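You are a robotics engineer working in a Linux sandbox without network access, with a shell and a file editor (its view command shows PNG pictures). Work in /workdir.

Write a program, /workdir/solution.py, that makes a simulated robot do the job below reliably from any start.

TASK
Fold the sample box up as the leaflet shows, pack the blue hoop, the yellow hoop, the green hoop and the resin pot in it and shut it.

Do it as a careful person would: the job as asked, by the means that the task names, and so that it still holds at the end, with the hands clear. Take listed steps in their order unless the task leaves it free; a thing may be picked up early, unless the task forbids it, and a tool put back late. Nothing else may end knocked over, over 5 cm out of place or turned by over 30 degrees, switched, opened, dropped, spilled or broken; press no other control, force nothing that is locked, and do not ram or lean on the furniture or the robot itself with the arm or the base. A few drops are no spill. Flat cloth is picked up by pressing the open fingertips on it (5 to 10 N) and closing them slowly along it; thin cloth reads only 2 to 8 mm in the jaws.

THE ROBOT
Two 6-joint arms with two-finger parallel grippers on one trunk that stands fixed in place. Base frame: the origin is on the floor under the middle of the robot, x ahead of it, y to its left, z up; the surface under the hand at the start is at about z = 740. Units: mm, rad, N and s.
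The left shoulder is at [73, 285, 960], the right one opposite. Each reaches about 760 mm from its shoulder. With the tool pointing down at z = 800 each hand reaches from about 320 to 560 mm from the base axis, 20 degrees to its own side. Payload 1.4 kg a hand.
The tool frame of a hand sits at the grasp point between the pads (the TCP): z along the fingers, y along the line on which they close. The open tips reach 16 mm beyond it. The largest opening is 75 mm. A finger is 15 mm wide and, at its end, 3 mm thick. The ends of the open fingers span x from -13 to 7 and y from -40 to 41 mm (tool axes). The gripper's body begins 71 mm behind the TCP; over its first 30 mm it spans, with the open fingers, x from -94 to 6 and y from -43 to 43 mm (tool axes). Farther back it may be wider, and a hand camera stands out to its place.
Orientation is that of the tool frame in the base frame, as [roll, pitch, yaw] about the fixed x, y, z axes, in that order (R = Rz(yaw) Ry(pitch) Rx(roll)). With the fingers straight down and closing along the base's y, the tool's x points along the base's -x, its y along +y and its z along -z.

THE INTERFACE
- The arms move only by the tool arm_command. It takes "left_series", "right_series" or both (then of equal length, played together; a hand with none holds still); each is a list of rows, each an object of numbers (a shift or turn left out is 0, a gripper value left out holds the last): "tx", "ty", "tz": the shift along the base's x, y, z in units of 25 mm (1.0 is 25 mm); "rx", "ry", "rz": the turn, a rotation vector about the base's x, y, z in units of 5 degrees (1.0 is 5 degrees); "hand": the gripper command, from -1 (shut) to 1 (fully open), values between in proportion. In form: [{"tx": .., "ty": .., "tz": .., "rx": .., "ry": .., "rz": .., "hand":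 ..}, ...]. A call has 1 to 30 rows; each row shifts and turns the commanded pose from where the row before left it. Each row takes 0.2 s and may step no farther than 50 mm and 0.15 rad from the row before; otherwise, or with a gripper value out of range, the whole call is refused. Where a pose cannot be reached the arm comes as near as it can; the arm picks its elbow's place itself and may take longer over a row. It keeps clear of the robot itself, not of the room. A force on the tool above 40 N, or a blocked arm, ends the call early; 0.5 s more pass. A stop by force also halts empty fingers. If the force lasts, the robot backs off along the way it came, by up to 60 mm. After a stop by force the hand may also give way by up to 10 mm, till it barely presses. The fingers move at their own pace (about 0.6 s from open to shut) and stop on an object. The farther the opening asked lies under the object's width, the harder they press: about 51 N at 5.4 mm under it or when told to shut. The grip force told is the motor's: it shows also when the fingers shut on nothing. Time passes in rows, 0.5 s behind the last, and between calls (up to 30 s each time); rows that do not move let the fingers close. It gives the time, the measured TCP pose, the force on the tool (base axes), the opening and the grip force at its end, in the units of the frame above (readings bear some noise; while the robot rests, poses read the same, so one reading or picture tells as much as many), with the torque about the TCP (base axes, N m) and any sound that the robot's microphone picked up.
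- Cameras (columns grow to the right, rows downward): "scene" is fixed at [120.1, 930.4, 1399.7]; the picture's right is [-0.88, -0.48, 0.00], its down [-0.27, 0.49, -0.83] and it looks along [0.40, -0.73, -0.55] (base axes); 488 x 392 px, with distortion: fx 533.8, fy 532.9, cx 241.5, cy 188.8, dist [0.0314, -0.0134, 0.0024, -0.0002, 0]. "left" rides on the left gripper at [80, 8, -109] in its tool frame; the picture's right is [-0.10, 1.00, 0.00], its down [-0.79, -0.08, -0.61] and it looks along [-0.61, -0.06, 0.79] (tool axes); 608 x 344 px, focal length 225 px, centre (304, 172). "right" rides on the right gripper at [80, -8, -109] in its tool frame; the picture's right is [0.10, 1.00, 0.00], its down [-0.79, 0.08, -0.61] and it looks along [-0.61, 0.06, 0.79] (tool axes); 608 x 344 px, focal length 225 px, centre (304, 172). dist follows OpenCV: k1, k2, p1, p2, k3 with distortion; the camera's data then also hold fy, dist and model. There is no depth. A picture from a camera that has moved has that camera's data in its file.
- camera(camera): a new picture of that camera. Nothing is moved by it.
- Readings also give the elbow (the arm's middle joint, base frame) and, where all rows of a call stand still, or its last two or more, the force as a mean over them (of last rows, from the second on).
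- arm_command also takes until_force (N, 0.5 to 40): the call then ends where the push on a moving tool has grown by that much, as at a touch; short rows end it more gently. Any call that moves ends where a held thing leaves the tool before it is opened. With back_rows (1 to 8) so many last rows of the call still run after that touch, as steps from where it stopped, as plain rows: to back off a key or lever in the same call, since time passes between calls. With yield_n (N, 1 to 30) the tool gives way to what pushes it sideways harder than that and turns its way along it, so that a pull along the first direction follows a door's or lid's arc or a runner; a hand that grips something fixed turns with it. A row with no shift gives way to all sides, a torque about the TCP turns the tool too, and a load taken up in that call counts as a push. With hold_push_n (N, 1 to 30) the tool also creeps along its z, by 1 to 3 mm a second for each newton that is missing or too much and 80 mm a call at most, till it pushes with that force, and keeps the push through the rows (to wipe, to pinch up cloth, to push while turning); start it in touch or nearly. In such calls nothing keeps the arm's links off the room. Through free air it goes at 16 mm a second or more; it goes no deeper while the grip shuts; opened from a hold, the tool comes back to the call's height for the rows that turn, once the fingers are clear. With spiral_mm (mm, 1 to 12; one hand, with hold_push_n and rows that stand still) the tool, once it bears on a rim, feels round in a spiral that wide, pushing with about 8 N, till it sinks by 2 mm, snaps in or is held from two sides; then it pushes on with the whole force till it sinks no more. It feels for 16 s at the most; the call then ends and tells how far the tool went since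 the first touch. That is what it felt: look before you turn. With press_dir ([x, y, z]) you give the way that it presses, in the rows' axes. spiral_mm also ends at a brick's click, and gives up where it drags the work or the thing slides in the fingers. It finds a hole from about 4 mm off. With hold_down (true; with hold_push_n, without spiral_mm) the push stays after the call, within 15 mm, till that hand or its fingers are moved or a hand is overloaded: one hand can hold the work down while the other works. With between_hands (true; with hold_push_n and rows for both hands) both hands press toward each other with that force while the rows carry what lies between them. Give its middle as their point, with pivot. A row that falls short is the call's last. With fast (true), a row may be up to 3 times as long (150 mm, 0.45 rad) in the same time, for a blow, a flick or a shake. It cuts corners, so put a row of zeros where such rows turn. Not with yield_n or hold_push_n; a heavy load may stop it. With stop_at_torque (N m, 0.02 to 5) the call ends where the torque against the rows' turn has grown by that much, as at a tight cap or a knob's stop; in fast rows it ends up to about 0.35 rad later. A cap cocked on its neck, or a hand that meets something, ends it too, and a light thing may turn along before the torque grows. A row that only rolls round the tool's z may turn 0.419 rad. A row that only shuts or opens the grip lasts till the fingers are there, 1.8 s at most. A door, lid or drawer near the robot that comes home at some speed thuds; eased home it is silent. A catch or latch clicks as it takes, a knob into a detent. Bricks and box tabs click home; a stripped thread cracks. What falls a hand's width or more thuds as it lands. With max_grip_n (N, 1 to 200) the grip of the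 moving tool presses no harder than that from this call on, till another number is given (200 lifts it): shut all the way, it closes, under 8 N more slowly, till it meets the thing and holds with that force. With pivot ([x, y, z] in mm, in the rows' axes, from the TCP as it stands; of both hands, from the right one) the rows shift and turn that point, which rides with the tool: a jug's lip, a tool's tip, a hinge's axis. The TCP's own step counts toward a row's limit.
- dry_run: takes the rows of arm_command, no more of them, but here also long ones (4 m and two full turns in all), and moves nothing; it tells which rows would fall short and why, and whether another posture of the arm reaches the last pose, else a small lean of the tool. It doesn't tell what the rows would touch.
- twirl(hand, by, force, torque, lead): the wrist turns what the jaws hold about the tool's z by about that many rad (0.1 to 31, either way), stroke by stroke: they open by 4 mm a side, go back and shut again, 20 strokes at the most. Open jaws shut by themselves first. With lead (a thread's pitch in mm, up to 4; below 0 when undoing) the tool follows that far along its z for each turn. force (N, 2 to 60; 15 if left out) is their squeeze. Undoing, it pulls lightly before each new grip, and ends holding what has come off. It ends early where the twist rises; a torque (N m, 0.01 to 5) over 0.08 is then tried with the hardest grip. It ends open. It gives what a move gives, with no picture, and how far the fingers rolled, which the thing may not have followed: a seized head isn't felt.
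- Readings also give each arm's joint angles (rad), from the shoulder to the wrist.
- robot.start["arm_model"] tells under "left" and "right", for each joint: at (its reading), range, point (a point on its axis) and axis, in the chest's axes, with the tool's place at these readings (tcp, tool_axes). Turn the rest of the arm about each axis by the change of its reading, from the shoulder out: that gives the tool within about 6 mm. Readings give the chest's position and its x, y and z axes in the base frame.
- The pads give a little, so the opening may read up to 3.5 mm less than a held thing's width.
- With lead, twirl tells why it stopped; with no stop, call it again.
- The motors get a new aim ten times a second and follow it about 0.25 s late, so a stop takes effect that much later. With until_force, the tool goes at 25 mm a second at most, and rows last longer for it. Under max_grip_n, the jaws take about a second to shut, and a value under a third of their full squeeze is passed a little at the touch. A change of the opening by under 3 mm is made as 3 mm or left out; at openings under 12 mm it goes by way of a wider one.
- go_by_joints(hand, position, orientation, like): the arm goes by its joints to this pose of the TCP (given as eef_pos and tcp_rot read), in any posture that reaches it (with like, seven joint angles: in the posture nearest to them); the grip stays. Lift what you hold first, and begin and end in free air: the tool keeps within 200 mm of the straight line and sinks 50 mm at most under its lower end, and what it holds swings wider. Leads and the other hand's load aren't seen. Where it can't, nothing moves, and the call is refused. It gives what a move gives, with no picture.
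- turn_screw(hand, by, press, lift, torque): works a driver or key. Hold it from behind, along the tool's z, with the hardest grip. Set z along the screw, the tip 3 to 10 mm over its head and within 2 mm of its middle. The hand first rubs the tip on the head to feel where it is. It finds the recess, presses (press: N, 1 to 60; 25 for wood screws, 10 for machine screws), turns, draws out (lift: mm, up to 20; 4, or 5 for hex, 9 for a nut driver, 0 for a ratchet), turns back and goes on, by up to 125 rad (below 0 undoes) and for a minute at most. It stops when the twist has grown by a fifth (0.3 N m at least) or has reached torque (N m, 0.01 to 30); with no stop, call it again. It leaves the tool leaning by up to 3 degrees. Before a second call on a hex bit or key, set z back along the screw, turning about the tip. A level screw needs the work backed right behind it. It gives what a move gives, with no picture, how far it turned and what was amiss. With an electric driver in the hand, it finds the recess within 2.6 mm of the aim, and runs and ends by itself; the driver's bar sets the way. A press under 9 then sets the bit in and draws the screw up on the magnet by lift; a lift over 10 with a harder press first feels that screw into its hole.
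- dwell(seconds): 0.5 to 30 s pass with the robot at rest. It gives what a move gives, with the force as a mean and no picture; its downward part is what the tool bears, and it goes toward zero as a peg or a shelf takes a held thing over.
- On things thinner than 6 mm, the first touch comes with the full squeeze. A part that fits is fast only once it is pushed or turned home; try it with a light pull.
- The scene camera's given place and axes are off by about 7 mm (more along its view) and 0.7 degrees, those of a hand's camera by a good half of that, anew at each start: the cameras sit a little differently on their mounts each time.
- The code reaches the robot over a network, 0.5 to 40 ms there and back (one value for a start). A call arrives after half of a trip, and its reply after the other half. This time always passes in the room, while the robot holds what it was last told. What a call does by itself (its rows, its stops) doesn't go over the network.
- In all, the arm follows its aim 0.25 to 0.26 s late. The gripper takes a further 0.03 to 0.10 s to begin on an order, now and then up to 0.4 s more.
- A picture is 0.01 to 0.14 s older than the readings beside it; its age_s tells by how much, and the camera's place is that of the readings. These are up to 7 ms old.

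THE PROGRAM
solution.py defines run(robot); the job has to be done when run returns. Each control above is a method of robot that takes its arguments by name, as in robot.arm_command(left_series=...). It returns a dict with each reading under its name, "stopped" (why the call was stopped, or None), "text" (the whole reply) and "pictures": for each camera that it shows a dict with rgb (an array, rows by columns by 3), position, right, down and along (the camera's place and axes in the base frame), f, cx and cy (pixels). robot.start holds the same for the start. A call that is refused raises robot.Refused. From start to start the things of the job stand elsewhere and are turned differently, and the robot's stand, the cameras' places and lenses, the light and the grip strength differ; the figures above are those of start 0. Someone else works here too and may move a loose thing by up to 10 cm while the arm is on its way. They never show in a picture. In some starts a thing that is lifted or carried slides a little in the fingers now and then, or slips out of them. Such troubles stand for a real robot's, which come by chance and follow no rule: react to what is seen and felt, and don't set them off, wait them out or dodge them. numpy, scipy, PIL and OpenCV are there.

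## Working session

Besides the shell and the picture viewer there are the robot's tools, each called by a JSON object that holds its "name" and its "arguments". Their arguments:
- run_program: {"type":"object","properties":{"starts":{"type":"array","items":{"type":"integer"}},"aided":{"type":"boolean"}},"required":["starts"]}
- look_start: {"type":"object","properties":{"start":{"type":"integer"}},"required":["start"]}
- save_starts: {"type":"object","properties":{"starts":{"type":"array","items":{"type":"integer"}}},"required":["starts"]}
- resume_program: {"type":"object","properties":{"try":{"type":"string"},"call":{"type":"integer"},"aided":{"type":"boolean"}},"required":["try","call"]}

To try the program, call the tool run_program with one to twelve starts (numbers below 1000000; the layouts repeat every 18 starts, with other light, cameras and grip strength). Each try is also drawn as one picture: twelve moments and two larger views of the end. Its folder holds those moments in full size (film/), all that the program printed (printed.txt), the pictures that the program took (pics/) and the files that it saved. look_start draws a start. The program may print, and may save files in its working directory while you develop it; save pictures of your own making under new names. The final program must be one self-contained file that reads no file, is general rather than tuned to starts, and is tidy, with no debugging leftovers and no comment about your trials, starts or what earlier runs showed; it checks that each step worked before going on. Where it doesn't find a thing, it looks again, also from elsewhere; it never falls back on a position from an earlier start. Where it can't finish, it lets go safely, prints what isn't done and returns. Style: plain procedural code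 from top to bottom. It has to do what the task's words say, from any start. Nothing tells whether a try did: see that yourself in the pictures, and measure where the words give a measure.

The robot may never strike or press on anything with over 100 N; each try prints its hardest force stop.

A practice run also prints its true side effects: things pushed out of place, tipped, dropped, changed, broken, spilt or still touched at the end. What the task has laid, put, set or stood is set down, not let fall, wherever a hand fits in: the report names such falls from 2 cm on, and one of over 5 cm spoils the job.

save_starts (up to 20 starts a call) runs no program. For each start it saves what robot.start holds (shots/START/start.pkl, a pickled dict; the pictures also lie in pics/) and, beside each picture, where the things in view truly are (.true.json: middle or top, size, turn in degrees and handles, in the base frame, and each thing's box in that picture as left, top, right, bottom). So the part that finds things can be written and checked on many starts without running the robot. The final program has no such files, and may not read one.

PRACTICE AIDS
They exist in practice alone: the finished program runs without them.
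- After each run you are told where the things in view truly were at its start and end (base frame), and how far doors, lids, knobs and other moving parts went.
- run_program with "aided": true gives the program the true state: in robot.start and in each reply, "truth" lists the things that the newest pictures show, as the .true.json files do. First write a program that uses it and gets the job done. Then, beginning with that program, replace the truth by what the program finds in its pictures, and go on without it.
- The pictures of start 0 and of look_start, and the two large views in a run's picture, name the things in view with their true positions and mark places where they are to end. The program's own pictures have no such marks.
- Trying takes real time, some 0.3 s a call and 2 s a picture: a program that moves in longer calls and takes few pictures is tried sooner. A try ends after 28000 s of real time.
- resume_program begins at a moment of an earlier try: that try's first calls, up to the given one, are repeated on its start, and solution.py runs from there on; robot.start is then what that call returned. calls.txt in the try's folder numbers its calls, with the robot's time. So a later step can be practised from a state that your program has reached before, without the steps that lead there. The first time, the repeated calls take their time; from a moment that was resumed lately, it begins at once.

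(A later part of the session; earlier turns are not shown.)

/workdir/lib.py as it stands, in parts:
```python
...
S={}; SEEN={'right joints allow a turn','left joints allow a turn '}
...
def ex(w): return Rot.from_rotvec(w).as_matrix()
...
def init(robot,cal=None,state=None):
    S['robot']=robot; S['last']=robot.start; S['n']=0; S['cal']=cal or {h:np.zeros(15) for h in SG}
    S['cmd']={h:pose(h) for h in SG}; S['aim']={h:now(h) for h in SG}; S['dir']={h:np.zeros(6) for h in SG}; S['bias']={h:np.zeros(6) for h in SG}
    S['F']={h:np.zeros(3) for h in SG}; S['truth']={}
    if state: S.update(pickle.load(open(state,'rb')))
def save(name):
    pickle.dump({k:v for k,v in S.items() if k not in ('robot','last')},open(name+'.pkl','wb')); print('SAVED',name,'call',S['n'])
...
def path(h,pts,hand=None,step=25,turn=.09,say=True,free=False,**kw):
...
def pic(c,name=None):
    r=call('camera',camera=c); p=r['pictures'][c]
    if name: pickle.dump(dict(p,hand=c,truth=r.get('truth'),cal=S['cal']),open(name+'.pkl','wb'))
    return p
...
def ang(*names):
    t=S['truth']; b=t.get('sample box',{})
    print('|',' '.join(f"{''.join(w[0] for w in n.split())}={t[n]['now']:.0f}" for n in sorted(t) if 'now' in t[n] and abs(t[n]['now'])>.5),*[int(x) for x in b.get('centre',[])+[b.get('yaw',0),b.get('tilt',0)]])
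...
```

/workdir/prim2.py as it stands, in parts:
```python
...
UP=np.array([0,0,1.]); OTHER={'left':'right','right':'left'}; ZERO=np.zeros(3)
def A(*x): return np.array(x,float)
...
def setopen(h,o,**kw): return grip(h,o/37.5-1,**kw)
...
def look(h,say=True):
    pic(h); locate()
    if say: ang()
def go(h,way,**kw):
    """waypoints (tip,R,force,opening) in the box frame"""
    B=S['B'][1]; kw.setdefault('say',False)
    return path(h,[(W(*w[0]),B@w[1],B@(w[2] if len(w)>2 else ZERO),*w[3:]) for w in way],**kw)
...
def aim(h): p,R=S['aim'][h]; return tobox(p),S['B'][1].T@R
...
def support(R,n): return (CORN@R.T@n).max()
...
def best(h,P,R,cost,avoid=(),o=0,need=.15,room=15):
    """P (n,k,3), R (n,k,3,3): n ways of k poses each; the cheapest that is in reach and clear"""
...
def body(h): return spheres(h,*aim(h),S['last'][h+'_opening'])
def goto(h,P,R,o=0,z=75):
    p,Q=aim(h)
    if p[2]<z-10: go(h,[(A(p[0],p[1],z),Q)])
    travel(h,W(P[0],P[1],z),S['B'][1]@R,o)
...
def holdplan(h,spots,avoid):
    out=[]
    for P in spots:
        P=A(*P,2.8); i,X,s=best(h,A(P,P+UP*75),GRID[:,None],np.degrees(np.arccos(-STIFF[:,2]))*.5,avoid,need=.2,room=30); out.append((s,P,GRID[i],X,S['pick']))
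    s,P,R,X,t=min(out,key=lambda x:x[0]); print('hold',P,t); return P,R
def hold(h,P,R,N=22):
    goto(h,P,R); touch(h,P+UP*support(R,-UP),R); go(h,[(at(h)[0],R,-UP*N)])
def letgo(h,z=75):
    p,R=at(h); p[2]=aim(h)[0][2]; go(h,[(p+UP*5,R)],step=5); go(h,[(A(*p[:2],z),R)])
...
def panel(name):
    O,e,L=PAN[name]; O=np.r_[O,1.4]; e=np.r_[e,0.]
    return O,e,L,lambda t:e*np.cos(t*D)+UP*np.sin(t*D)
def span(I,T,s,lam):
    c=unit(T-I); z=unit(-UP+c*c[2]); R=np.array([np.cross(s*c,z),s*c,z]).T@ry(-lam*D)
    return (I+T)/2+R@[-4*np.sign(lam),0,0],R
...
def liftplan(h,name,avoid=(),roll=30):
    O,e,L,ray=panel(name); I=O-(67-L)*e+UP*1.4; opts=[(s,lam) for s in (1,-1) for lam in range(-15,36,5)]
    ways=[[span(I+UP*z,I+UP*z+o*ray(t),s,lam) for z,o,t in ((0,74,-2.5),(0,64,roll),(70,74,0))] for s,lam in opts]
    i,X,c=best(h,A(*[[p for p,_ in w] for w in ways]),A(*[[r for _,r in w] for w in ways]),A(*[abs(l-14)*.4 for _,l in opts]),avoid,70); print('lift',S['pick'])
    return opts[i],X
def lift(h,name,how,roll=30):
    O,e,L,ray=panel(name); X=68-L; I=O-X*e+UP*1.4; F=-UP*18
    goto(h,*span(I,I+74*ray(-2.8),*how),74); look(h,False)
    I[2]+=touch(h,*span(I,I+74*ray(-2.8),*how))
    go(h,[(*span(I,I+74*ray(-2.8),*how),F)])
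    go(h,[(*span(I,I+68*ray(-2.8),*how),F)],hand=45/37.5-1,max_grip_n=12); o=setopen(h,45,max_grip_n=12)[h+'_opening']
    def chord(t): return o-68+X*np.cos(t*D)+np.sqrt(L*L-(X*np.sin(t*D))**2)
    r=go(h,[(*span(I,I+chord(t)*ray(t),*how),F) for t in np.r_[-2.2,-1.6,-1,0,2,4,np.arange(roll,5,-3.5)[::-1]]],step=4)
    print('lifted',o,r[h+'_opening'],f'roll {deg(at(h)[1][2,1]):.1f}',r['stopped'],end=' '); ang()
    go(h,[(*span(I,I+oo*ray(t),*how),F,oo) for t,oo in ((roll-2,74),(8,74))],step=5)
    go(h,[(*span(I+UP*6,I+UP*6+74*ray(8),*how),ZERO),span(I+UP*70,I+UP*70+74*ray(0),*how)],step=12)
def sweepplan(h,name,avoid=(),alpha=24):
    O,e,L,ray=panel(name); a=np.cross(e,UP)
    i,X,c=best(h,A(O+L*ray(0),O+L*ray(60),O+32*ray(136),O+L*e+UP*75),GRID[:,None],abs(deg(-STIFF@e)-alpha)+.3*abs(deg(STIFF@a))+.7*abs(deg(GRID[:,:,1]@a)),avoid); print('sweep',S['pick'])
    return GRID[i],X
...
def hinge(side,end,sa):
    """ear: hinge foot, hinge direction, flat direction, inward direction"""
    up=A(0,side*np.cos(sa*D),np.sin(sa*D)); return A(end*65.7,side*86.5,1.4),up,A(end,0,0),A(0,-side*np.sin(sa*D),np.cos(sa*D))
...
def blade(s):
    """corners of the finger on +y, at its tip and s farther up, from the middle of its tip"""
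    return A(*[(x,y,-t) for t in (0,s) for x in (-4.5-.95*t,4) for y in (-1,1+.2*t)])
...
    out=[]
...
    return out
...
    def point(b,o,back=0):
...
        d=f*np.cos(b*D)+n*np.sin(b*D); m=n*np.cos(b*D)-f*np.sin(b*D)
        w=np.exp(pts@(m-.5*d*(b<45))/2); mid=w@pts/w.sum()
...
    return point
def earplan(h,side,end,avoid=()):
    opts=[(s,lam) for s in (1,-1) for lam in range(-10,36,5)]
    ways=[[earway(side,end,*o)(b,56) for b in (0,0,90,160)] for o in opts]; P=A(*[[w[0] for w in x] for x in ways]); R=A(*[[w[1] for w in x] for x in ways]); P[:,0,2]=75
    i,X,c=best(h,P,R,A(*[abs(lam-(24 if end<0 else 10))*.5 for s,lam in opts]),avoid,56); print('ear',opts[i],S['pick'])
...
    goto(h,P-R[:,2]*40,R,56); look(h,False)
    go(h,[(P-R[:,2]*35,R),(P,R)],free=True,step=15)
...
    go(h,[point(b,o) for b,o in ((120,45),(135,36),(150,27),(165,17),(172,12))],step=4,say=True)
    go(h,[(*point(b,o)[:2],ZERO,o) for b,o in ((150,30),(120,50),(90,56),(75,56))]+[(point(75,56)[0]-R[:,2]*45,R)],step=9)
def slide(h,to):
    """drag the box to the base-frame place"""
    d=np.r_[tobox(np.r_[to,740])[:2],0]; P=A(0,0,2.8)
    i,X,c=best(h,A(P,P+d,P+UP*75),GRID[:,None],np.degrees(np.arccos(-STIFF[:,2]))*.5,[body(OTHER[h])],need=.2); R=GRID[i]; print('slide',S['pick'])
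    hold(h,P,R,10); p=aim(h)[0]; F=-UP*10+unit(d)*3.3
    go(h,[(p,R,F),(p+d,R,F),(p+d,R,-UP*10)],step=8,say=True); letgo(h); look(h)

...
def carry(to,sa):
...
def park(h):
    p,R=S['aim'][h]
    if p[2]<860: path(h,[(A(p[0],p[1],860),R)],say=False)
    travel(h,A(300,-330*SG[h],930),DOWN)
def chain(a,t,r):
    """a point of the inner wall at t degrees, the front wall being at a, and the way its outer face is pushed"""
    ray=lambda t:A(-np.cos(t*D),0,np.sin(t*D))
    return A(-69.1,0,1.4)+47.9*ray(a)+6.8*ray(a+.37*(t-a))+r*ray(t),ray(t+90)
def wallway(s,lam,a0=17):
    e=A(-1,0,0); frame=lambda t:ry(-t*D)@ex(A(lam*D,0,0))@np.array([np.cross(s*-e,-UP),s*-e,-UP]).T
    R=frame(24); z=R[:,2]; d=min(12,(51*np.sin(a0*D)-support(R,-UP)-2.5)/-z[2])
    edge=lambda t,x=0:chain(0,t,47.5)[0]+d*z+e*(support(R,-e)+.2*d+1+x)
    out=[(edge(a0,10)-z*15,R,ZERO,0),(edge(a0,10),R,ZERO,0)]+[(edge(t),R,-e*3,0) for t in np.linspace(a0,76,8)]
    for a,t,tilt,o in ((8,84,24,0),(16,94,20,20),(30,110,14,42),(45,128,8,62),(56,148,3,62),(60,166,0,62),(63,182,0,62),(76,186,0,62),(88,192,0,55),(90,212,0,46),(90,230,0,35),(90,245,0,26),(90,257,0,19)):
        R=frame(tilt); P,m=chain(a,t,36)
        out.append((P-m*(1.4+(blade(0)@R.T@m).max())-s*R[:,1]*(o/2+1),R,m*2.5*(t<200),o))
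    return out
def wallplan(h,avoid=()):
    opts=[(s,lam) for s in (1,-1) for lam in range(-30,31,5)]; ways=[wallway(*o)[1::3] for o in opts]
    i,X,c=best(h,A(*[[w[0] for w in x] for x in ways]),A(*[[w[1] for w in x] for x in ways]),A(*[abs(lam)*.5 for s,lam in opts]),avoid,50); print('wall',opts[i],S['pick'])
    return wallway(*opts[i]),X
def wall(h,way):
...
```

```bash
cd /workdir
python - <<'E'
s=open('prim2.py').read()
a=s.index('def earway'); b=s.index('def slide')
new='''def twistway(side,end,s,lam,b0,b1):
    out=[]
    for b in np.linspace(b0,b1,9):
        O,up,f,n=hinge(side,end,np.interp(b,(-5,20),(90,84))); d=f*np.cos(b*D)+n*np.sin(b*D); m=s*np.cross(up,d)
        R=ex(np.cross(-up,d)*lam*D)@np.array([np.cross(m,-up),m,-up]).T; out.append((O+22*up+d*(38+.3*lam-5*(R[:,0]@d)*-1),R))
    return out
def twistplan(h,side,end,b0,avoid=()):
    opts=[(s,lam,b0,b1) for s in (1,-1) for lam in range(-20,31,5) for b1 in (60,70,80,90)]; ways=[twistway(side,end,*o)[::4] for o in opts]
    i,X,c=best(h,A(*[[w[0] for w in x] for x in ways]),A(*[[w[1] for w in x] for x in ways]),A(*[abs(o[1])*.3+(90-o[3])*.4 for o in opts]),avoid,50); print('twist',opts[i],S['pick'])
    return twistway(side,end,*opts[i]),X
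def twist(h,way):
    P,R=way[0]; goto(h,P-R[:,2]*45,R,50); look(h,False)
    go(h,[(P-R[:,2]*40,R),(P,R)],free=True,step=15); print(setopen(h,0,max_grip_n=25)[h+'_opening'])
    go(h,way[1:5],step=5,say=True); go(h,way[5:],step=5,say=True)
    go(h,way[-2:-5:-1],step=8); P,R=aim(h); setopen(h,40,max_grip_n=200); go(h,[(P+UP*55,R)],say=True)
def earway(side,end,s,lam,r=38,hh=30):
    def point(b,o,back=0):
        O,up,f,n=hinge(side,end,np.interp(b,(20,60,120,165),(84,78,80,91))); R=ex(np.cross(-up,[1,0,0])*lam*D)@np.array([np.cross(s*n,-up),s*n,-up]).T
        pts=(blade(15/np.cos(lam*D))*[1,s,1])@R.T; pts-=np.outer(pts@up,up)
        d=f*np.cos(b*D)+n*np.sin(b*D); m=n*np.cos(b*D)-f*np.sin(b*D)
        w=np.exp(pts@(m-.5*d*(b<45))/2); mid=w@pts/w.sum()
        return O+hh*up+r*d-mid-m*(1.4+back+((pts-mid)@m).max())-n*(o/2+1),R,(back==0)*(m*b/50*(b<=120)-f*(b>120)*3*np.sin(b*D)),o
    return point
def earplan(h,side,end,avoid=()):
    opts=[(s,lam) for s in (1,-1) for lam in range(-10,36,5)]
    ways=[[earway(side,end,*o)(b,56) for b in (0,0,90,160)] for o in opts]; P=A(*[[w[0] for w in x] for x in ways]); R=A(*[[w[1] for w in x] for x in ways]); P[:,0,2]=75
    i,X,c=best(h,P,R,A(*[abs(lam-(24 if end<0 else 10))*.5 for s,lam in opts]),avoid,56); print('ear',opts[i],S['pick'])
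    return earway(side,end,*opts[i]),X
def ear(h,point):
    P,R=point(0,56,3)[:2]
    goto(h,P-R[:,2]*40,R,56); look(h,False)
    go(h,[(P-R[:,2]*35,R),(P,R)],free=True,step=15)
    go(h,[point(b,56) for b in range(15,106,15)],step=5,say=True)
    go(h,[point(b,o) for b,o in ((120,45),(135,36),(150,27),(165,17),(172,12))],step=4,say=True)
    go(h,[(*point(b,o)[:2],ZERO,o) for b,o in ((150,30),(120,50),(90,56),(75,56))]+[(point(75,56)[0]-R[:,2]*45,R)],step=9)
'''
open('prim2.py','w').write(s[:a]+new+s[b:])
E
cat > solution.py <<'E'
import sys; sys.path.insert(0,'/workdir')
from prim2 import *
def run(robot):
    init(robot,state='/workdir/runs/037_start0/sides.pkl')
    for h,g in (('right',-1),('left',1)):
        o=OTHER[h]; park(o)
        for end in (-1,1):
            tw,X=twistplan(h,g,end,-25); pt,Y=earplan(h,g,end)
            goto(h,tw[0][0],tw[0][1],z=90)
            hold(o,*holdplan(o,[(-end*35,-g*v) for v in (30,50)],[X,Y]))
            twist(h,tw); ear(h,pt); letgo(o); look(h)
        save(h)
E
```

```text
(no output)
```

{"name": "resume_program", "arguments": {"try": "037_start0", "call": 97, "aided": true}}

```text
start 0: the program ran to its end; ended at 356 s after 100 calls; force stops 0; side effects: none; picture: runs/039_start0/film.png
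truly, at the start (base frame, mm): sample box middle [375.0, 17.0, 741.0], turned -80.0 degrees; blue hoop middle [428.0, -212.0, 758.0], turned 169.0 degrees; sample box inside top [377.0, 17.0, 743.0], turned -80.0 degrees; yellow hoop middle [350.0, -197.0, 758.0], turned 169.0 degrees; green hoop middle [413.0, -295.0, 758.0], turned 169.0 degrees; resin pot middle [334.0, -280.0, 759.0], turned 169.0 degrees; sample box front wall middle [283.0, 1.0, 741.0], turned to -0.0 degrees (shut 90.0, open 0.0); sample box wall top middle [256.0, -3.0, 741.0], turned to -0.0 degrees (shut 90.0, open 0.0); sample box inner wall middle [230.0, -8.0, 741.0], turned to -0.0 degrees (shut 90.0, open 0.0); sample box left front ear middle [263.0, 110.0, 741.0], turned to -0.0 degrees (shut 90.0, open 0.0); sample box right front ear middle [300.0, -108.0, 741.0], turned to -0.0 degrees (shut 90.0, open 0.0); sample board middle [381.0, -246.0, 744.0], turned 169.0 degrees; sample box left side middle [357.0, 126.0, 741.0], turned to 0.0 degrees (shut 90.0, open 0.0); sample box right side middle [394.0, -92.0, 741.0], turned to 0.0 degrees (shut 90.0, open 0.0); sample box back wall middle [467.0, 33.0, 741.0], turned to -0.0 degrees (shut 90.0, open 0.0); sample box left back ear middle [448.0, 141.0, 741.0], turned to 0.0 degrees (shut 90.0, open 0.0)
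truly, at the end (base frame, mm): sample box middle [397.0, 52.0, 742.0], turned -82.0 degrees; blue hoop middle [428.0, -212.0, 758.0], turned 169.0 degrees; sample box inside top [399.0, 53.0, 743.0], turned -82.0 degrees; yellow hoop middle [350.0, -197.0, 758.0], turned 169.0 degrees; green hoop middle [413.0, -295.0, 758.0], turned 169.0 degrees; resin pot middle [334.0, -280.0, 759.0], turned 169.0 degrees; sample box left back ear middle [454.0, 129.0, 772.0], turned to 86.4 degrees (shut 90.0, open 0.0); sample box right front ear middle [339.0, -18.0, 769.0], turned to 86.8 degrees (shut 90.0, open 0.0); sample box right side middle [410.0, -37.0, 765.0], turned to 81.7 degrees (shut 90.0, open 0.0); sample box left side middle [384.0, 145.0, 765.0], turned to 72.5 degrees (shut 90.0, open 0.0); sample box front wall middle [305.0, 39.0, 742.0], turned to 0.0 degrees (shut 90.0, open 0.0); sample box wall top middle [278.0, 35.0, 742.0], turned to -0.0 degrees (shut 90.0, open 0.0); sample box back wall middle [489.0, 66.0, 742.0], turned to -0.0 degrees (shut 90.0, open 0.0); sample box left front ear middle [320.0, 108.0, 773.0], turned to 85.5 degrees (shut 90.0, open 0.0); sample box left lid wing middle [565.0, 178.0, 742.0], turned to 0.0 degrees (shut 90.0, open 0.0); sample box inner wall middle [251.0, 31.0, 742.0], turned to -0.0 degrees (shut 90.0, open 0.0)
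truly, parts that move: sample box front wall turns from 90 (shut) to 0 (open) degrees: -0 at the start, -0 to -0 on the way, 0 at the end; sample box wall top turns from 90 (shut) to 0 (open) degrees: -0 at the start, -0 to -0 on the way, -0 at the end; sample box inner wall turns from 90 (shut) to 0 (open) degrees: -0 at the start, -0 to -0 on the way, -0 at the end; sample box left front ear turns from 90 (shut) to 0 (open) degrees: -0 at the start, -24.8 to 167.5 on the way, 85.5 at the end; sample box right front ear turns from 90 (shut) to 0 (open) degrees: -0 at the start, -37.9 to 168.4 on the way, 86.8 at the end; sample box left side turns from 90 (shut) to 0 (open) degrees: 0 at the start, 0 to 90.2 on the way, 72.5 at the end; sample box right side turns from 90 (shut) to 0 (open) degrees: 0 at the start, 0 to 90.2 on the way, 81.7 at the end; sample box back wall turns from 90 (shut) to 0 (open) degrees: -0 at the start, -0 to -0 on the way, -0 at the end
 as the arm can: row 1 (row 1: the arm would meet the other arm; short by 8.0 mm and 0.105 rad)
138 r aim [ 17.2 -78.7 158.3] err [ 1.2  1.5 -1.4] F [-0.2 -0.5 -0.6] o 40.0 0.1  | lbe=-19 lfe=-19 ls=79 rbe=-38 rfe=87 rs=82 401 52 742 -82 0
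142 r aim [ 66.8 -84.5  32.3] err [-7.7 -4.1 -5.3] F [ 1.6  0.7 -1.5] o 56.0 0.1  | lbe=-19 lfe=-19 ls=79 rbe=-38 rfe=87 rs=82 401 52 742 -82 0
143 r aim [ 31.4 -84.4  31.4] err [ 0.3 -0.5 -2.2] F [ 2.3  0.3 -0.7] o 11.0 0.1  | lbe=-19 lfe=-19 ls=79 rbe=-38 rfe=87 rs=83 400 55 742 -82 0
| lbe=-19 lfe=-19 ls=79 rbe=-38 rfe=87 rs=83 400 55 742 -82 0
SAVED right call 147
twist (-1, 0, -25, 70) l cost 8 m 0.19 gap 42 z [ 0. -0.] cam 155
ear (-1, 5) l cost 10 m 0.68 gap 17 z [ 5. -6.] cam -179
hold [ 35.  -50.    2.8] r cost 0 m 0.29 gap 43 z [14.  5.] cam -160
2.4
160 l aim [-105.4   72.4   25. ] err [-0.4  2.2 -0.7] F [ 0.6  0.9 -0.6] o 2.4 25.6  | lfe=21 ls=85 rbe=-38 rfe=87 rs=83 400 55 741 -82 0
161 l aim [-80.4  48.6  27.5] err [-2.9  2.5 -1.1] F [ 0.4  2.8 -2.8] o 2.4 26.6  | lfe=69 ls=85 rbe=-38 rfe=87 rs=83 400 55 741 -82 0
164 l aim [-101.2   64.7   80.8] err [-1.2 -4.7  1.2] F [ 0.   0.1 -0.6] o 40.4 0.1  | lfe=33 ls=80 rbe=-38 rfe=87 rs=83 400 55 741 -82 0
168 l aim [-75.1  84.6  32.3] err [ 3.9 -0.3 -0. ] F [-2.9  0.4 -0.5] o 56.4 0.1  | lfe=110 ls=86 rbe=-38 rfe=87 rs=83 400 55 741 -82 0
169 l aim [-37.2  84.1  31.4] err [-4.2  0.5 -0.2] F [-2.4  2.1 -0.1] o 12.4 0.1  | lbe=-19 lfe=168 ls=90 rbe=-38 rfe=87 rs=83 400 55 741 -82 0
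| lbe=-19 lfe=86 ls=75 rbe=-38 rfe=87 rs=83 399 54 742 -82 0
twist (1, 0, -25, 90) l cost 0 m 0.27 gap 77 z [ 0. -0.] cam -155
ear (-1, 10) l cost 0 m 0.44 gap 77 z [10. -6.] cam -179
hold [-35.  -50.    2.8] r cost 11 m 0.42 gap 27 z [14. -5.] cam 119
2.4
184 l aim [93.5 71.2 25.1] err [-3.3  1.8  0.4] F [ 1.6 -0.3  1.2] o 2.4 25.8  | lbe=33 lfe=86 ls=84 rfe=87 rs=82 399 55 741 -82 0
185 l aim [65.7 56.  26.7] err [-0.7  3.1  0.4] F [ 1.2 -1.5  0.9] o 2.4 25.9  | lbe=90 lfe=86 ls=84 rfe=87 rs=82 399 55 741 -82 0
188 l aim [88.3 64.8 80.8] err [-1.  -0.9 -2. ] F [ 0.2 -0.1 -1.1] o 40.4 0.0  | lbe=44 lfe=86 ls=80 rbe=-38 rfe=87 rs=82 399 55 741 -82 0
192 l aim [64.1 84.3 32.3] err [-3.8  1.2 -2. ] F [ 2.3 -0.4 -1.3] o 56.4 0.1  | lbe=110 lfe=86 ls=81 rfe=87 rs=82 399 55 741 -82 0
193 l aim [30.1 84.6 31.4] err [ 2.8 -0.5 -0.4] F [ 1.7 -0.3  0.1] o 10.8 0.4  | lbe=169 lfe=86 ls=89 rbe=-38 rfe=87 rs=82 399 55 741 -82 0
| lbe=86 lfe=86 ls=72 rfe=87 rs=82 397 52 742 -82 0
SAVED left call 197
```

```bash
cd /workdir && head -32 runs/039_start0/printed.txt | cut -c1-230
```

```text
twist (-1, 5, -25, 80) r cost 6 m 0.16 gap 77 z [-5. -2.] cam -155
ear (1, 20) r cost 4 m 0.70 gap 14 z [20.  6.] cam 178
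hold [35.  50.   2.8] l cost 0 m 0.56 gap 31 z [  7. -13.] cam 120
2.4
110 r aim [-105.2  -68.4   25.4] err [ 0.8 -0.7 -2. ] F [ 2.7  0.3 -0.2] o 2.4 25.8  | lbe=-19 lfe=-19 ls=79 rfe=27 rs=85 402 51 741 -82 0
111 r aim [-73.4 -45.2  27.9] err [-1.6 -1.7 -2.3] F [ 1.2  1.9 -1.1] o 2.4 25.8  | lbe=-19 lfe=-19 ls=79 rfe=79 rs=84 402 51 741 -82 0
114 r aim [-99.5 -60.   81.3] err [ 1.2 -2.  -2. ] F [ 0.9 -0.2 -1. ] o 40.4 0.1  | lbe=-19 lfe=-19 ls=79 rfe=38 rs=85 402 51 741 -82 0
118 r aim [-70.7 -84.6  32.3] err [ 5.1 -0.1  1.3] F [-2.1  0.5  0. ] o 56.4 0.2  | lbe=-19 lfe=-19 ls=79 rfe=110 rs=87 402 51 741 -82 0
119 r aim [-33.9 -84.3  31.4] err [-0.2  1.   0.5] F [-1.7 -1.2  0.8] o 11.8 0.2  | lbe=-19 lfe=-19 ls=79 rbe=-38 rfe=168 rs=90 402 51 741 -82 0
| lbe=-19 lfe=-19 ls=79 rfe=87 rs=82 401 52 742 -82 0
twist (1, 20, -25, 90) r cost 6 m 0.20 gap 77 z [18. -8.] cam 155
ear (1, 20) r cost 5 m 0.25 gap 77 z [20.  6.] cam 178
TEXT 125 right hand out of reach, approached as far as the arm can: row 11 (row 11: the arm would meet the other arm; short by 6.0 mm and 0.017 rad)
hold [-35.   50.    2.8] l cost 0 m 0.63 gap 30 z [11. 10.] cam -140
TEXT 126 left hand out of reach, approached as far as the arm can: row 1 (row 1: the arm would meet the other arm; short by 5.0 mm and 0.052 rad)
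TEXT 127 left hand out of reach, approached as far as the arm can: row 1 (row 1: the arm would meet the other arm; short by 2.0 mm and 0.105 rad)
TEXT 128 left hand out of reach, approached as far as the arm can: row 1 (row 1: the arm would meet the other arm; short by 2.0 mm and 0.07 rad)
TEXT 129 left hand out of reach, approached as far as the arm can: row 2 (row 2: the arm would meet the other arm; short by 1.0 mm and 0.087 rad)
TEXT 130 right hand out of reach, approached as far as the arm can: row 1 (row 1: the arm would meet the other arm; short by 11.0 mm and 0.052 rad)
TEXT 132 right hand out of reach, approached as far as the arm can: row 1 (row 1: the arm would meet the other arm; short by 15.0 mm and 0.052 rad)
0.0
TEXT 134 right hand out of reach, approached as far as the arm can: row 1 (row 1: the arm would meet the other arm; short by 7.0 mm and 0.017 rad)
134 r aim [ 98.8 -67.8  25.5] err [-81.5 -11.2  77.8] F [-0.1 -0.5  0.6] o 0.0 32.2  | lbe=-19 lfe=-19 ls=79 rbe=-38 rfe=87 rs=82 401 52 742 -82 0
TEXT 135 right hand out of reach, approached as far as the arm can: row 1 (row 1: the arm would meet the other arm; short by 8.0 mm and 0.07 rad)
135 r aim [ 65.7 -49.7  27.4] err [-48.4 -29.3  75.9] F [0.5 0.9 0.4] o 0.0 32.6  | lbe=-19 lfe=-19 ls=79 rbe=-38 rfe=87 rs=82 401 52 742 -82 0
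TEXT 136 right hand out of reach, approached as far as the arm can: row 1 (row 1: the arm would meet the other arm; short by 8.0 mm and 0.105 rad)
138 r aim [ 17.2 -78.7 158.3] err [ 1.2  1.5 -1.4] F [-0.2 -0.5 -0.6] o 40.0 0.1  | lbe=-19 lfe=-19 ls=79 rbe=-38 rfe=87 rs=82 401 52 742 -82 0
142 r aim [ 66.8 -84.5  32.3] err [-7.7 -4.1 -5.3] F [ 1.6  0.7 -1.5] o 56.0 0.1  | lbe=-19 lfe=-19 ls=79 rbe=-38 rfe=87 rs=82 401 52 742 -82 0
143 r aim [ 31.4 -84.4  31.4] err [ 0.3 -0.5 -2.2] F [ 2.3  0.3 -0.7] o 11.0 0.1  | lbe=-19 lfe=-19 ls=79 rbe=-38 rfe=87 rs=83 400 55 742 -82 0
| lbe=-19 lfe=-19 ls=79 rbe=-38 rfe=87 rs=83 400 55 742 -82 0
SAVED right call 147
twist (-1, 0, -25, 70) l cost 8 m 0.19 gap 42 z [ 0. -0.] cam 155
```

```bash
cd /workdir
python - <<'E'
s=open('prim2.py').read()
s=s.replace("np.interp(b,(20,60,120,165),(84,78,80,91)))","np.interp(b,(20,60,120,165),(84,78,80,91)) if back>=0 else 91)")
s=s.replace("go(h,[(*point(b,o)[:2],ZERO,o) for b,o in ((150,30),(120,50),(90,56),(75,56))]+[(point(75,56)[0]-R[:,2]*45,R)],step=9)",
"go(h,[point(b,o,-.1) for b,o in ((150,25),(135,33),(120,39),(100,44),(70,44))]+[(point(70,44,-.1)[0]+UP*45,R)],step=6)")
s+='''
def nudge(h,side):
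    """push a side upright from outside"""
    O,e,L,ray=panel('left side' if side>0 else 'right side'); R,X=sweepplan(h,'left side' if side>0 else 'right side')
    face=lambda t:(O+36*ray(t)-ray(t+90)*(1.4+support(R,ray(t+90))),R)
    goto(h,*face(55),z=90); hold(OTHER[h],*holdplan(OTHER[h],[(0,-side*50)],[X]))
    go(h,[face(55)],free=True); go(h,[face(93),face(93),face(60),(face(60)[0]+UP*60,R)],step=5); letgo(OTHER[h]); park(OTHER[h]); park(h)
'''
open('prim2.py','w').write(s)
E
cat > solution.py <<'E'
import sys; sys.path.insert(0,'/workdir')
from prim2 import *
def run(robot):
    init(robot,state='/workdir/runs/039_start0/left.pkl')
    park('right'); park('left')
    h,g,o,end='right',-1,'left',1
    tw,X=twistplan(h,g,end,-25); pt,Y=earplan(h,g,end)
    goto(h,tw[0][0],tw[0][1],z=90)
    hold(o,*holdplan(o,[(-end*35,-g*v) for v in (30,50)],[X,Y]))
    twist(h,tw); ear(h,pt); letgo(o); park(o); look(h); park(h)
    nudge('left',1); ang()
    carry((370,70,75),88); save('turned')
    park('left'); park('right')
    how,X=liftplan('left','inner wall',[body('right')],45); lift('left','inner wall',how,45); look('left'); save('lifted')
    way,Y=wallplan('right')
    hold('left',*holdplan('left',[(u,v) for v in (-25,0,25) for u in (20,40)],[Y]))
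    wall('right',way); pic('scene'); save('wall')
E
```

```text
(no output)
```

{"name": "resume_program", "arguments": {"try": "039_start0", "call": 197, "aided": true}}

```text
start 0: the program ran to its end; ended at 540 s after 91 calls; force stops 1, the hardest at 43 N; side effects: sample box is still touched; picture: runs/040_start0/film.png
truly, at the start (base frame, mm): sample box middle [375.0, 17.0, 741.0], turned -80.0 degrees; blue hoop middle [428.0, -212.0, 758.0], turned 169.0 degrees; sample box inside top [377.0, 17.0, 743.0], turned -80.0 degrees; yellow hoop middle [350.0, -197.0, 758.0], turned 169.0 degrees; green hoop middle [413.0, -295.0, 758.0], turned 169.0 degrees; resin pot middle [334.0, -280.0, 759.0], turned 169.0 degrees; sample box front wall middle [283.0, 1.0, 741.0], turned to -0.0 degrees (shut 90.0, open 0.0); sample box wall top middle [256.0, -3.0, 741.0], turned to -0.0 degrees (shut 90.0, open 0.0); sample box inner wall middle [230.0, -8.0, 741.0], turned to -0.0 degrees (shut 90.0, open 0.0); sample box left front ear middle [263.0, 110.0, 741.0], turned to -0.0 degrees (shut 90.0, open 0.0); sample box right front ear middle [300.0, -108.0, 741.0], turned to -0.0 degrees (shut 90.0, open 0.0); sample board middle [381.0, -246.0, 744.0], turned 169.0 degrees; sample box left side middle [357.0, 126.0, 741.0], turned to 0.0 degrees (shut 90.0, open 0.0); sample box right side middle [394.0, -92.0, 741.0], turned to 0.0 degrees (shut 90.0, open 0.0); sample box back wall middle [467.0, 33.0, 741.0], turned to -0.0 degrees (shut 90.0, open 0.0); sample box left back ear middle [448.0, 141.0, 741.0], turned to 0.0 degrees (shut 90.0, open 0.0)
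truly, at the end (base frame, mm): sample box middle [386.0, 74.0, 741.0], turned -17.0 degrees; blue hoop middle [428.0, -212.0, 758.0], turned 169.0 degrees; sample box inside top [387.0, 76.0, 743.0], turned -17.0 degrees; yellow hoop middle [350.0, -197.0, 758.0], turned 169.0 degrees; green hoop middle [413.0, -295.0, 758.0], turned 169.0 degrees; resin pot middle [334.0, -280.0, 759.0], turned 169.0 degrees; sample box left back ear middle [344.0, 157.0, 770.0], turned to 86.1 degrees (shut 90.0, open 0.0); sample box back wall middle [413.0, 164.0, 742.0], turned to 0.0 degrees (shut 90.0, open 0.0); sample box left side middle [299.0, 100.0, 765.0], turned to 80.0 degrees (shut 90.0, open 0.0); sample box inner wall middle [355.0, -32.0, 794.0], turned to 61.2 degrees (shut 90.0, open 0.0); sample box right back ear middle [462.0, 122.0, 765.0], turned to 87.4 degrees (shut 90.0, open 0.0); sample box wall top middle [354.0, -34.0, 769.0], turned to 8.2 degrees (shut 90.0, open 0.0); sample box right front ear middle [422.0, -6.0, 765.0], turned to 87.0 degrees (shut 90.0, open 0.0); sample box front wall middle [361.0, -12.0, 754.0], turned to 31.3 degrees (shut 90.0, open 0.0); sample box left front ear middle [308.0, 27.0, 770.0], turned to 86.5 degrees (shut 90.0, open 0.0); sample box right side middle [469.0, 50.0, 766.0], turned to 90.7 degrees (shut 90.0, open 0.0)
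truly, parts that move: sample box front wall turns from 90 (shut) to 0 (open) degrees: -0 at the start, -0 to 58.1 on the way, 31.3 at the end; sample box wall top turns from 90 (shut) to 0 (open) degrees: -0 at the start, -0 to 20.3 on the way, 8.2 at the end; sample box inner wall turns from 90 (shut) to 0 (open) degrees: -0 at the start, -0.1 to 104.2 on the way, 61.2 at the end; sample box left front ear turns from 90 (shut) to 0 (open) degrees: -0 at the start, -24.8 to 167.5 on the way, 86.5 at the end; sample box right front ear turns from 90 (shut) to 0 (open) degrees: -0 at the start, -37.9 to 168.4 on the way, 87 at the end; sample box left side turns from 90 (shut) to 0 (open) degrees: 0 at the start, 0 to 90.5 on the way, 80 at the end; sample box right side turns from 90 (shut) to 0 (open) degrees: 0 at the start, 0 to 92 on the way, 90.7 at the end; sample box back wall turns from 90 (shut) to 0 (open) degrees: -0 at the start, -0.1 to 1.2 on the way, 0 at the end
 -80
| lbe=86 lfe=86 ls=80 rfe=87 rs=87 396 52 742 -82 0
carry [ 0.  87.5 29.4] l cost 1 m 0.16 gap 77 z [ 0. -0.] cam 180
pinch 2.8
| lbe=86 lfe=86 ls=80 rbe=88 rfe=87 rs=87 374 69 742 -16 0
SAVED turned call 250
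lift l cost 0 m 0.42 gap 45 z [  2. -15.] cam 89
lifted 64.8 47.6 roll -44.0 None | iw=7 lbe=86 lfe=85 ls=80 rbe=87 rfe=94 rs=92 wt=4 377 69 741 -17 0
| iw=7 lbe=86 lfe=85 ls=80 rbe=87 rfe=87 rs=91 wt=4 386 74 742 -16 0
SAVED lifted call 264
wall (1, 0) r cost 0 m 0.34 gap 61 z [24.  0.] cam 90
hold [40.  25.   2.8] l cost 16 m 0.75 gap 24 z [ -3. -15.] cam 121
273 r aim [-134.8   -0.    39.7] err [-23.3  -2.6  -8.6] F [-13.4  -3.1   5.5] o 0.0 39.4  | iw=24 lbe=86 lfe=85 ls=80 rbe=87 rfe=87 rs=91 wt=17 386 74 741 -16 0
274 r aim [-115.8   -0.    67.1] err [-0.  -4.2 -0.7] F [-3.8  0.8  1. ] o 62.0 0.0  | fw=39 iw=71 lbe=86 lfe=85 ls=80 rbe=87 rfe=87 rs=90 wt=20 386 74 741 -16 0
275 r aim [-89.4   0.   59.9] err [-5.4 -4.   0. ] F [-3.5  0.9  3.9] o 62.0 0.1  | fw=50 iw=92 lbe=86 lfe=88 ls=80 rbe=87 rfe=87 rs=90 wt=20 386 74 741 -16 0
276 r aim [-84.8  -0.   50.8] err [-6.2 -3.9  1.5] F [-2.8 -0.8  7.2] o 61.8 0.1  | fw=52 iw=102 lbe=86 lfe=94 ls=89 rbe=87 rfe=87 rs=90 wt=20 386 74 741 -16 0
277 r aim [-59.7   0.   48.8] err [-24.7  -3.    4.3] F [-8.4 -1.5 10.5] o 56.4 0.1  | fw=55 iw=102 lbe=86 lfe=109 ls=90 rbe=87 rfe=102 rs=90 wt=20 386 74 741 -16 0
278 r aim [-56.7  -0.   36.7] err [-20.6  -2.   13.6] F [-5.5 -5.7 26.1] o 44.0 0.0  | fw=57 iw=103 lbe=86 lfe=116 ls=90 rbe=87 rfe=110 rs=90 wt=19 386 74 741 -16 0
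279 r aim [-57.5  -0.   27.3] err [-17.6  -0.1  16.6] F [-4.7 -5.4 31.5] o 34.2 0.0  | fw=58 iw=104 lbe=86 lfe=120 ls=90 rbe=87 rfe=114 rs=90 wt=18 386 74 741 -16 0
280 r aim [-63.2  -0.   18. ] err [-5.8 -0.3 23. ] F [-2.5 -5.5 36.4] o 19.0 1.2  | fw=58 iw=104 lbe=86 lfe=122 ls=90 rbe=87 rfe=115 rs=91 wt=18 386 74 741 -16 0
SAVED straddle call 282
18.6
| fw=58 iw=104 lbe=86 lfe=119 ls=90 rbe=87 rfe=112 rs=91 wt=18 386 74 741 -17 0
TEXT 284 stopped in row 3 (right hand): the force on the tool passed its limit at 43 N (the readings are from after the stop); the commanded pose is now the measured one
284 r aim [-63.2  -0.   12. ] err [-2.6 -3.4 37.3] F [ 0.6 -2.9 14.8] o 16.4 3.1 stopped in row 3 (right hand): the force on the tool passed its limit at 43 N (the re | fw=58 iw=104 lbe=86 lfe=117 ls=90 rbe=87 rfe=110 rs=91 wt=18 386 74 741 -17 0
| fw=31 iw=61 lbe=86 lfe=86 ls=80 rbe=87 rfe=87 rs=91 wt=8 386 74 741 -17 0
SAVED wall call 288
```

```bash
cd /workdir
python - <<'E'
s=open('prim2.py').read()
s=s.replace("""    go(h,[(*span(I,I+oo*ray(t),*how),F,oo) for t,oo in ((roll-2,74),(8,74))],step=5)
    go(h,[(*span(I+UP*6,I+UP*6+74*ray(8),*how),ZERO),span(I+UP*70,I+UP*70+74*ray(0),*how)],step=12)
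""","""    go(h,[(*span(I,I+chord(t)*ray(t),*how),F) for t in np.arange(roll,back-1,-3.5)],step=4,say=True)
    go(h,[(*span(I,I+74*ray(back),*how),F,74)],step=3,say=True)
    go(h,[(*span(I+UP*6,I+UP*6+74*ray(back),*how),ZERO),span(I+UP*70,I+UP*70+74*ray(back),*how)],step=12)
""").replace("def lift(h,name,how,roll=30):","def lift(h,name,how,roll=30,back=17):")
s=s.replace("def wallway(s,lam,a0=17):","def wallway(s,lam,a0=10):")
s=s.replace("d=min(12,(51*np.sin(a0*D)-support(R,-UP)-2.5)/-z[2])\n    edge=lambda t,x=0:chain(0,t,47.5)[0]+d*z+e*(support(R,-e)+.2*d+1+x)",
"d=lambda t:np.interp(t,(50,76),((51*np.sin(a0*D)-support(R,-UP)-.5)/-z[2],10))\n    edge=lambda t,x=0:chain(0,t,47.5)[0]+d(t)*z+e*(support(R,-e)+.2*d(t)+1+x)")
s=s.replace("(45,128,8,62),(56,148,3,62),(60,166,0,62),(63,182,0,62),(76,186,0,62),(88,192,0,55),(90,212,0,46)","(50,125,8,55),(70,143,3,55),(87,162,0,55),(93,175,0,55),(94,186,0,55),(94,198,0,52),(92,214,0,45)")
open('prim2.py','w').write(s)
E
cat > solution.py <<'E'
import sys; sys.path.insert(0,'/workdir')
from prim2 import *
def run(robot):
    init(robot,state='/workdir/runs/040_start0/turned.pkl')
    park('left'); park('right')
    how,X=liftplan('left','inner wall',[body('right')],45); lift('left','inner wall',how,45); look('left'); save('lifted')
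    way,Y=wallplan('right')
    hold('left',*holdplan('left',[(u,v) for v in (-25,0,25) for u in (20,40)],[Y]))
    wall('right',way); pic('scene'); save('wall')
E
```

```text
(no output)
```

{"name": "resume_program", "arguments": {"try": "040_start0", "call": 250, "aided": true}}

```text
start 0: the program ran to its end; ended at 538 s after 39 calls; force stops 0; side effects: sample box is still touched; picture: runs/041_start0/film.png
truly, at the start (base frame, mm): sample box middle [375.0, 17.0, 741.0], turned -80.0 degrees; blue hoop middle [428.0, -212.0, 758.0], turned 169.0 degrees; sample box inside top [377.0, 17.0, 743.0], turned -80.0 degrees; yellow hoop middle [350.0, -197.0, 758.0], turned 169.0 degrees; green hoop middle [413.0, -295.0, 758.0], turned 169.0 degrees; resin pot middle [334.0, -280.0, 759.0], turned 169.0 degrees; sample box front wall middle [283.0, 1.0, 741.0], turned to -0.0 degrees (shut 90.0, open 0.0); sample box wall top middle [256.0, -3.0, 741.0], turned to -0.0 degrees (shut 90.0, open 0.0); sample box inner wall middle [230.0, -8.0, 741.0], turned to -0.0 degrees (shut 90.0, open 0.0); sample box left front ear middle [263.0, 110.0, 741.0], turned to -0.0 degrees (shut 90.0, open 0.0); sample box right front ear middle [300.0, -108.0, 741.0], turned to -0.0 degrees (shut 90.0, open 0.0); sample board middle [381.0, -246.0, 744.0], turned 169.0 degrees; sample box left side middle [357.0, 126.0, 741.0], turned to 0.0 degrees (shut 90.0, open 0.0); sample box right side middle [394.0, -92.0, 741.0], turned to 0.0 degrees (shut 90.0, open 0.0); sample box back wall middle [467.0, 33.0, 741.0], turned to -0.0 degrees (shut 90.0, open 0.0); sample box left back ear middle [448.0, 141.0, 741.0], turned to 0.0 degrees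 (shut 90.0, open 0.0)
truly, at the end (base frame, mm): sample box middle [379.0, 73.0, 741.0], turned -17.0 degrees; blue hoop middle [428.0, -212.0, 758.0], turned 169.0 degrees; sample box inside top [380.0, 75.0, 743.0], turned -17.0 degrees; yellow hoop middle [350.0, -197.0, 758.0], turned 169.0 degrees; green hoop middle [413.0, -295.0, 758.0], turned 169.0 degrees; resin pot middle [334.0, -280.0, 759.0], turned 169.0 degrees; sample box inner wall middle [355.0, -3.0, 802.0], turned to 31.5 degrees (shut 90.0, open 0.0); sample box left back ear middle [338.0, 157.0, 770.0], turned to 86.0 degrees (shut 90.0, open 0.0); sample box back wall middle [407.0, 162.0, 742.0], turned to 0.0 degrees (shut 90.0, open 0.0); sample box wall top middle [350.0, -21.0, 782.0], turned to 54.5 degrees (shut 90.0, open 0.0); sample box front wall middle [354.0, -7.0, 760.0], turned to 51.1 degrees (shut 90.0, open 0.0); sample box left side middle [292.0, 100.0, 765.0], turned to 80.2 degrees (shut 90.0, open 0.0); sample box right front ear middle [414.0, -8.0, 766.0], turned to 87.3 degrees (shut 90.0, open 0.0); sample box right back ear middle [456.0, 119.0, 765.0], turned to 87.4 degrees (shut 90.0, open 0.0); sample box left front ear middle [300.0, 27.0, 770.0], turned to 86.5 degrees (shut 90.0, open 0.0); sample box right side middle [462.0, 47.0, 766.0], turned to 90.0 degrees (shut 90.0, open 0.0)
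truly, parts that move: sample box front wall turns from 90 (shut) to 0 (open) degrees: -0 at the start, -0.1 to 90.6 on the way, 51.1 at the end; sample box wall top turns from 90 (shut) to 0 (open) degrees: -0 at the start, -0 to 97 on the way, 54.5 at the end; sample box inner wall turns from 90 (shut) to 0 (open) degrees: -0 at the start, -0 to 60.2 on the way, 31.5 at the end; sample box left front ear turns from 90 (shut) to 0 (open) degrees: -0 at the start, -0 to 109.7 on the way, 86.5 at the end; sample box right front ear turns from 90 (shut) to 0 (open) degrees: -0 at the start, -0 to 93.3 on the way, 87.3 at the end; sample box left side turns from 90 (shut) to 0 (open) degrees: 0 at the start, 0 to 91.7 on the way, 80.2 at the end; sample box right side turns from 90 (shut) to 0 (open) degrees: 0 at the start, 0 to 92 on the way, 90 at the end; sample box back wall turns from 90 (shut) to 0 (open) degrees: -0 at the start, -0.1 to 1.2 on the way, 0 at the end
lift l cost 0 m 0.42 gap 45 z [  2. -15.] cam 89
lifted 64.8 46.2 roll -44.0 None | iw=1 lbe=86 lfe=85 ls=80 rbe=87 rfe=93 rs=92 wt=9 378 70 741 -17 0
262 l aim [-133.6   -3.9   16.6] err [ 4.4  3.2 -8.2] F [-1.1  0.8 19.4] o 45.6 0.1  | iw=1 lbe=86 lfe=85 ls=80 rbe=87 rfe=87 rs=91 wt=9 378 70 742 -17 0
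263 l aim [-138.5   -3.9   18.1] err [-1.6  3.3 -6. ] F [-1.8  1.2 24.1] o 72.8 0.0  | iw=1 lbe=86 lfe=85 ls=80 rbe=87 rfe=87 rs=91 wt=9 378 70 742 -17 0
| iw=1 lbe=86 lfe=85 ls=80 rbe=87 rfe=87 rs=91 wt=9 379 73 742 -17 0
SAVED lifted call 265
wall (1, 0) r cost 0 m 0.35 gap 58 z [24.  0.] cam 90
hold [40.  25.   2.8] l cost 20 m 0.76 gap 22 z [ -3. -15.] cam 121
274 r aim [-135.2    0.    41.6] err [-18.6  -3.5  -7. ] F [-12.8  -1.8   5.6] o 0.0 39.5  | iw=16 lbe=86 lfe=85 ls=80 rbe=87 rfe=87 rs=91 wt=31 379 73 741 -17 0
275 r aim [-110.7    0.    71.5] err [-2.3 -3.8 -2.9] F [-3.8  0.2  0.5] o 54.8 0.1  | fw=39 iw=15 lbe=86 lfe=85 ls=80 rbe=87 rfe=87 rs=90 wt=69 379 73 741 -17 0
276 r aim [-63.6   0.   68.2] err [-1.8 -3.5 -2. ] F [-3.2  1.4  2.5] o 54.8 0.0  | fw=78 iw=14 lbe=86 lfe=96 ls=80 rbe=87 rfe=89 rs=90 wt=70 379 73 741 -17 0
277 r aim [-55.6   0.   59.5] err [-0.1 -3.3 -1.4] F [-3.2  0.9  2.6] o 55.0 0.0  | fw=88 iw=15 lbe=86 lfe=109 ls=83 rbe=87 rfe=90 rs=90 wt=71 379 73 741 -17 0
278 r aim [-53.4   0.   44.7] err [ 1.4 -3.6 -0.9] F [-1.7  0.5  6.2] o 52.0 0.0  | fw=90 iw=16 lbe=86 lfe=110 ls=92 rbe=87 rfe=90 rs=90 wt=85 379 73 741 -17 0
279 r aim [-55.    0.   35.4] err [ 5.5 -2.8  6.2] F [-0.2 -2.5 17.7] o 44.8 0.0  | fw=90 iw=19 lbe=86 lfe=109 ls=92 rbe=87 rfe=90 rs=90 wt=84 379 73 741 -17 0
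280 r aim [-57.5  -0.   27.3] err [ 5.8 -2.8  9.8] F [-1.4 -2.1 19. ] o 36.8 9.2  | fw=91 iw=45 lbe=86 lfe=106 ls=92 rbe=87 rfe=93 rs=90 wt=69 379 73 741 -17 0
281 r aim [-63.2  -0.   18. ] err [ 2.8 -3.1  4.2] F [ 0.8 -0.4 10.7] o 20.2 10.7  | fw=90 iw=60 lbe=86 lfe=90 ls=90 rbe=87 rfe=90 rs=90 wt=97 379 73 741 -17 0
SAVED straddle call 283
20.0
| fw=90 iw=60 lbe=86 lfe=90 ls=90 rbe=87 rfe=90 rs=90 wt=97 379 73 741 -17 0
285 r aim [-63.2  -0.   12. ] err [ 2.5 -1.9  8.3] F [-3.  -0.5 18.9] o 20.0 10.2  | fw=90 iw=60 lbe=86 lfe=90 ls=90 rbe=87 rfe=90 rs=90 wt=97 379 73 741 -17 0
| fw=51 iw=32 lbe=86 lfe=86 ls=80 rbe=87 rfe=87 rs=90 wt=55 379 73 741 -17 0
SAVED wall call 289
```

```bash
cd /workdir
cat > solution.py <<'E'
import sys; sys.path.insert(0,'/workdir')
from prim2 import *
def run(robot):
    init(robot,state='/workdir/runs/041_start0/straddle.pkl'); h='right'
    p,R=aim(h); go(h,[(p+UP*8,R,ZERO,22)],step=2,say=True)
    for g in (15,25,35,50):
        r=setopen(h,0,max_grip_n=g); print(g,r[h+'_opening'],r[h+'_grip_force'],end=' '); ang()
    print(r['text'])
    pic('scene')
    go(h,[(p+UP*8,R,ZERO,36)],max_grip_n=200,say=True); go(h,[(p+UP*70,R)]); look(h); pic('scene')
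E
```

```text
(no output)
```

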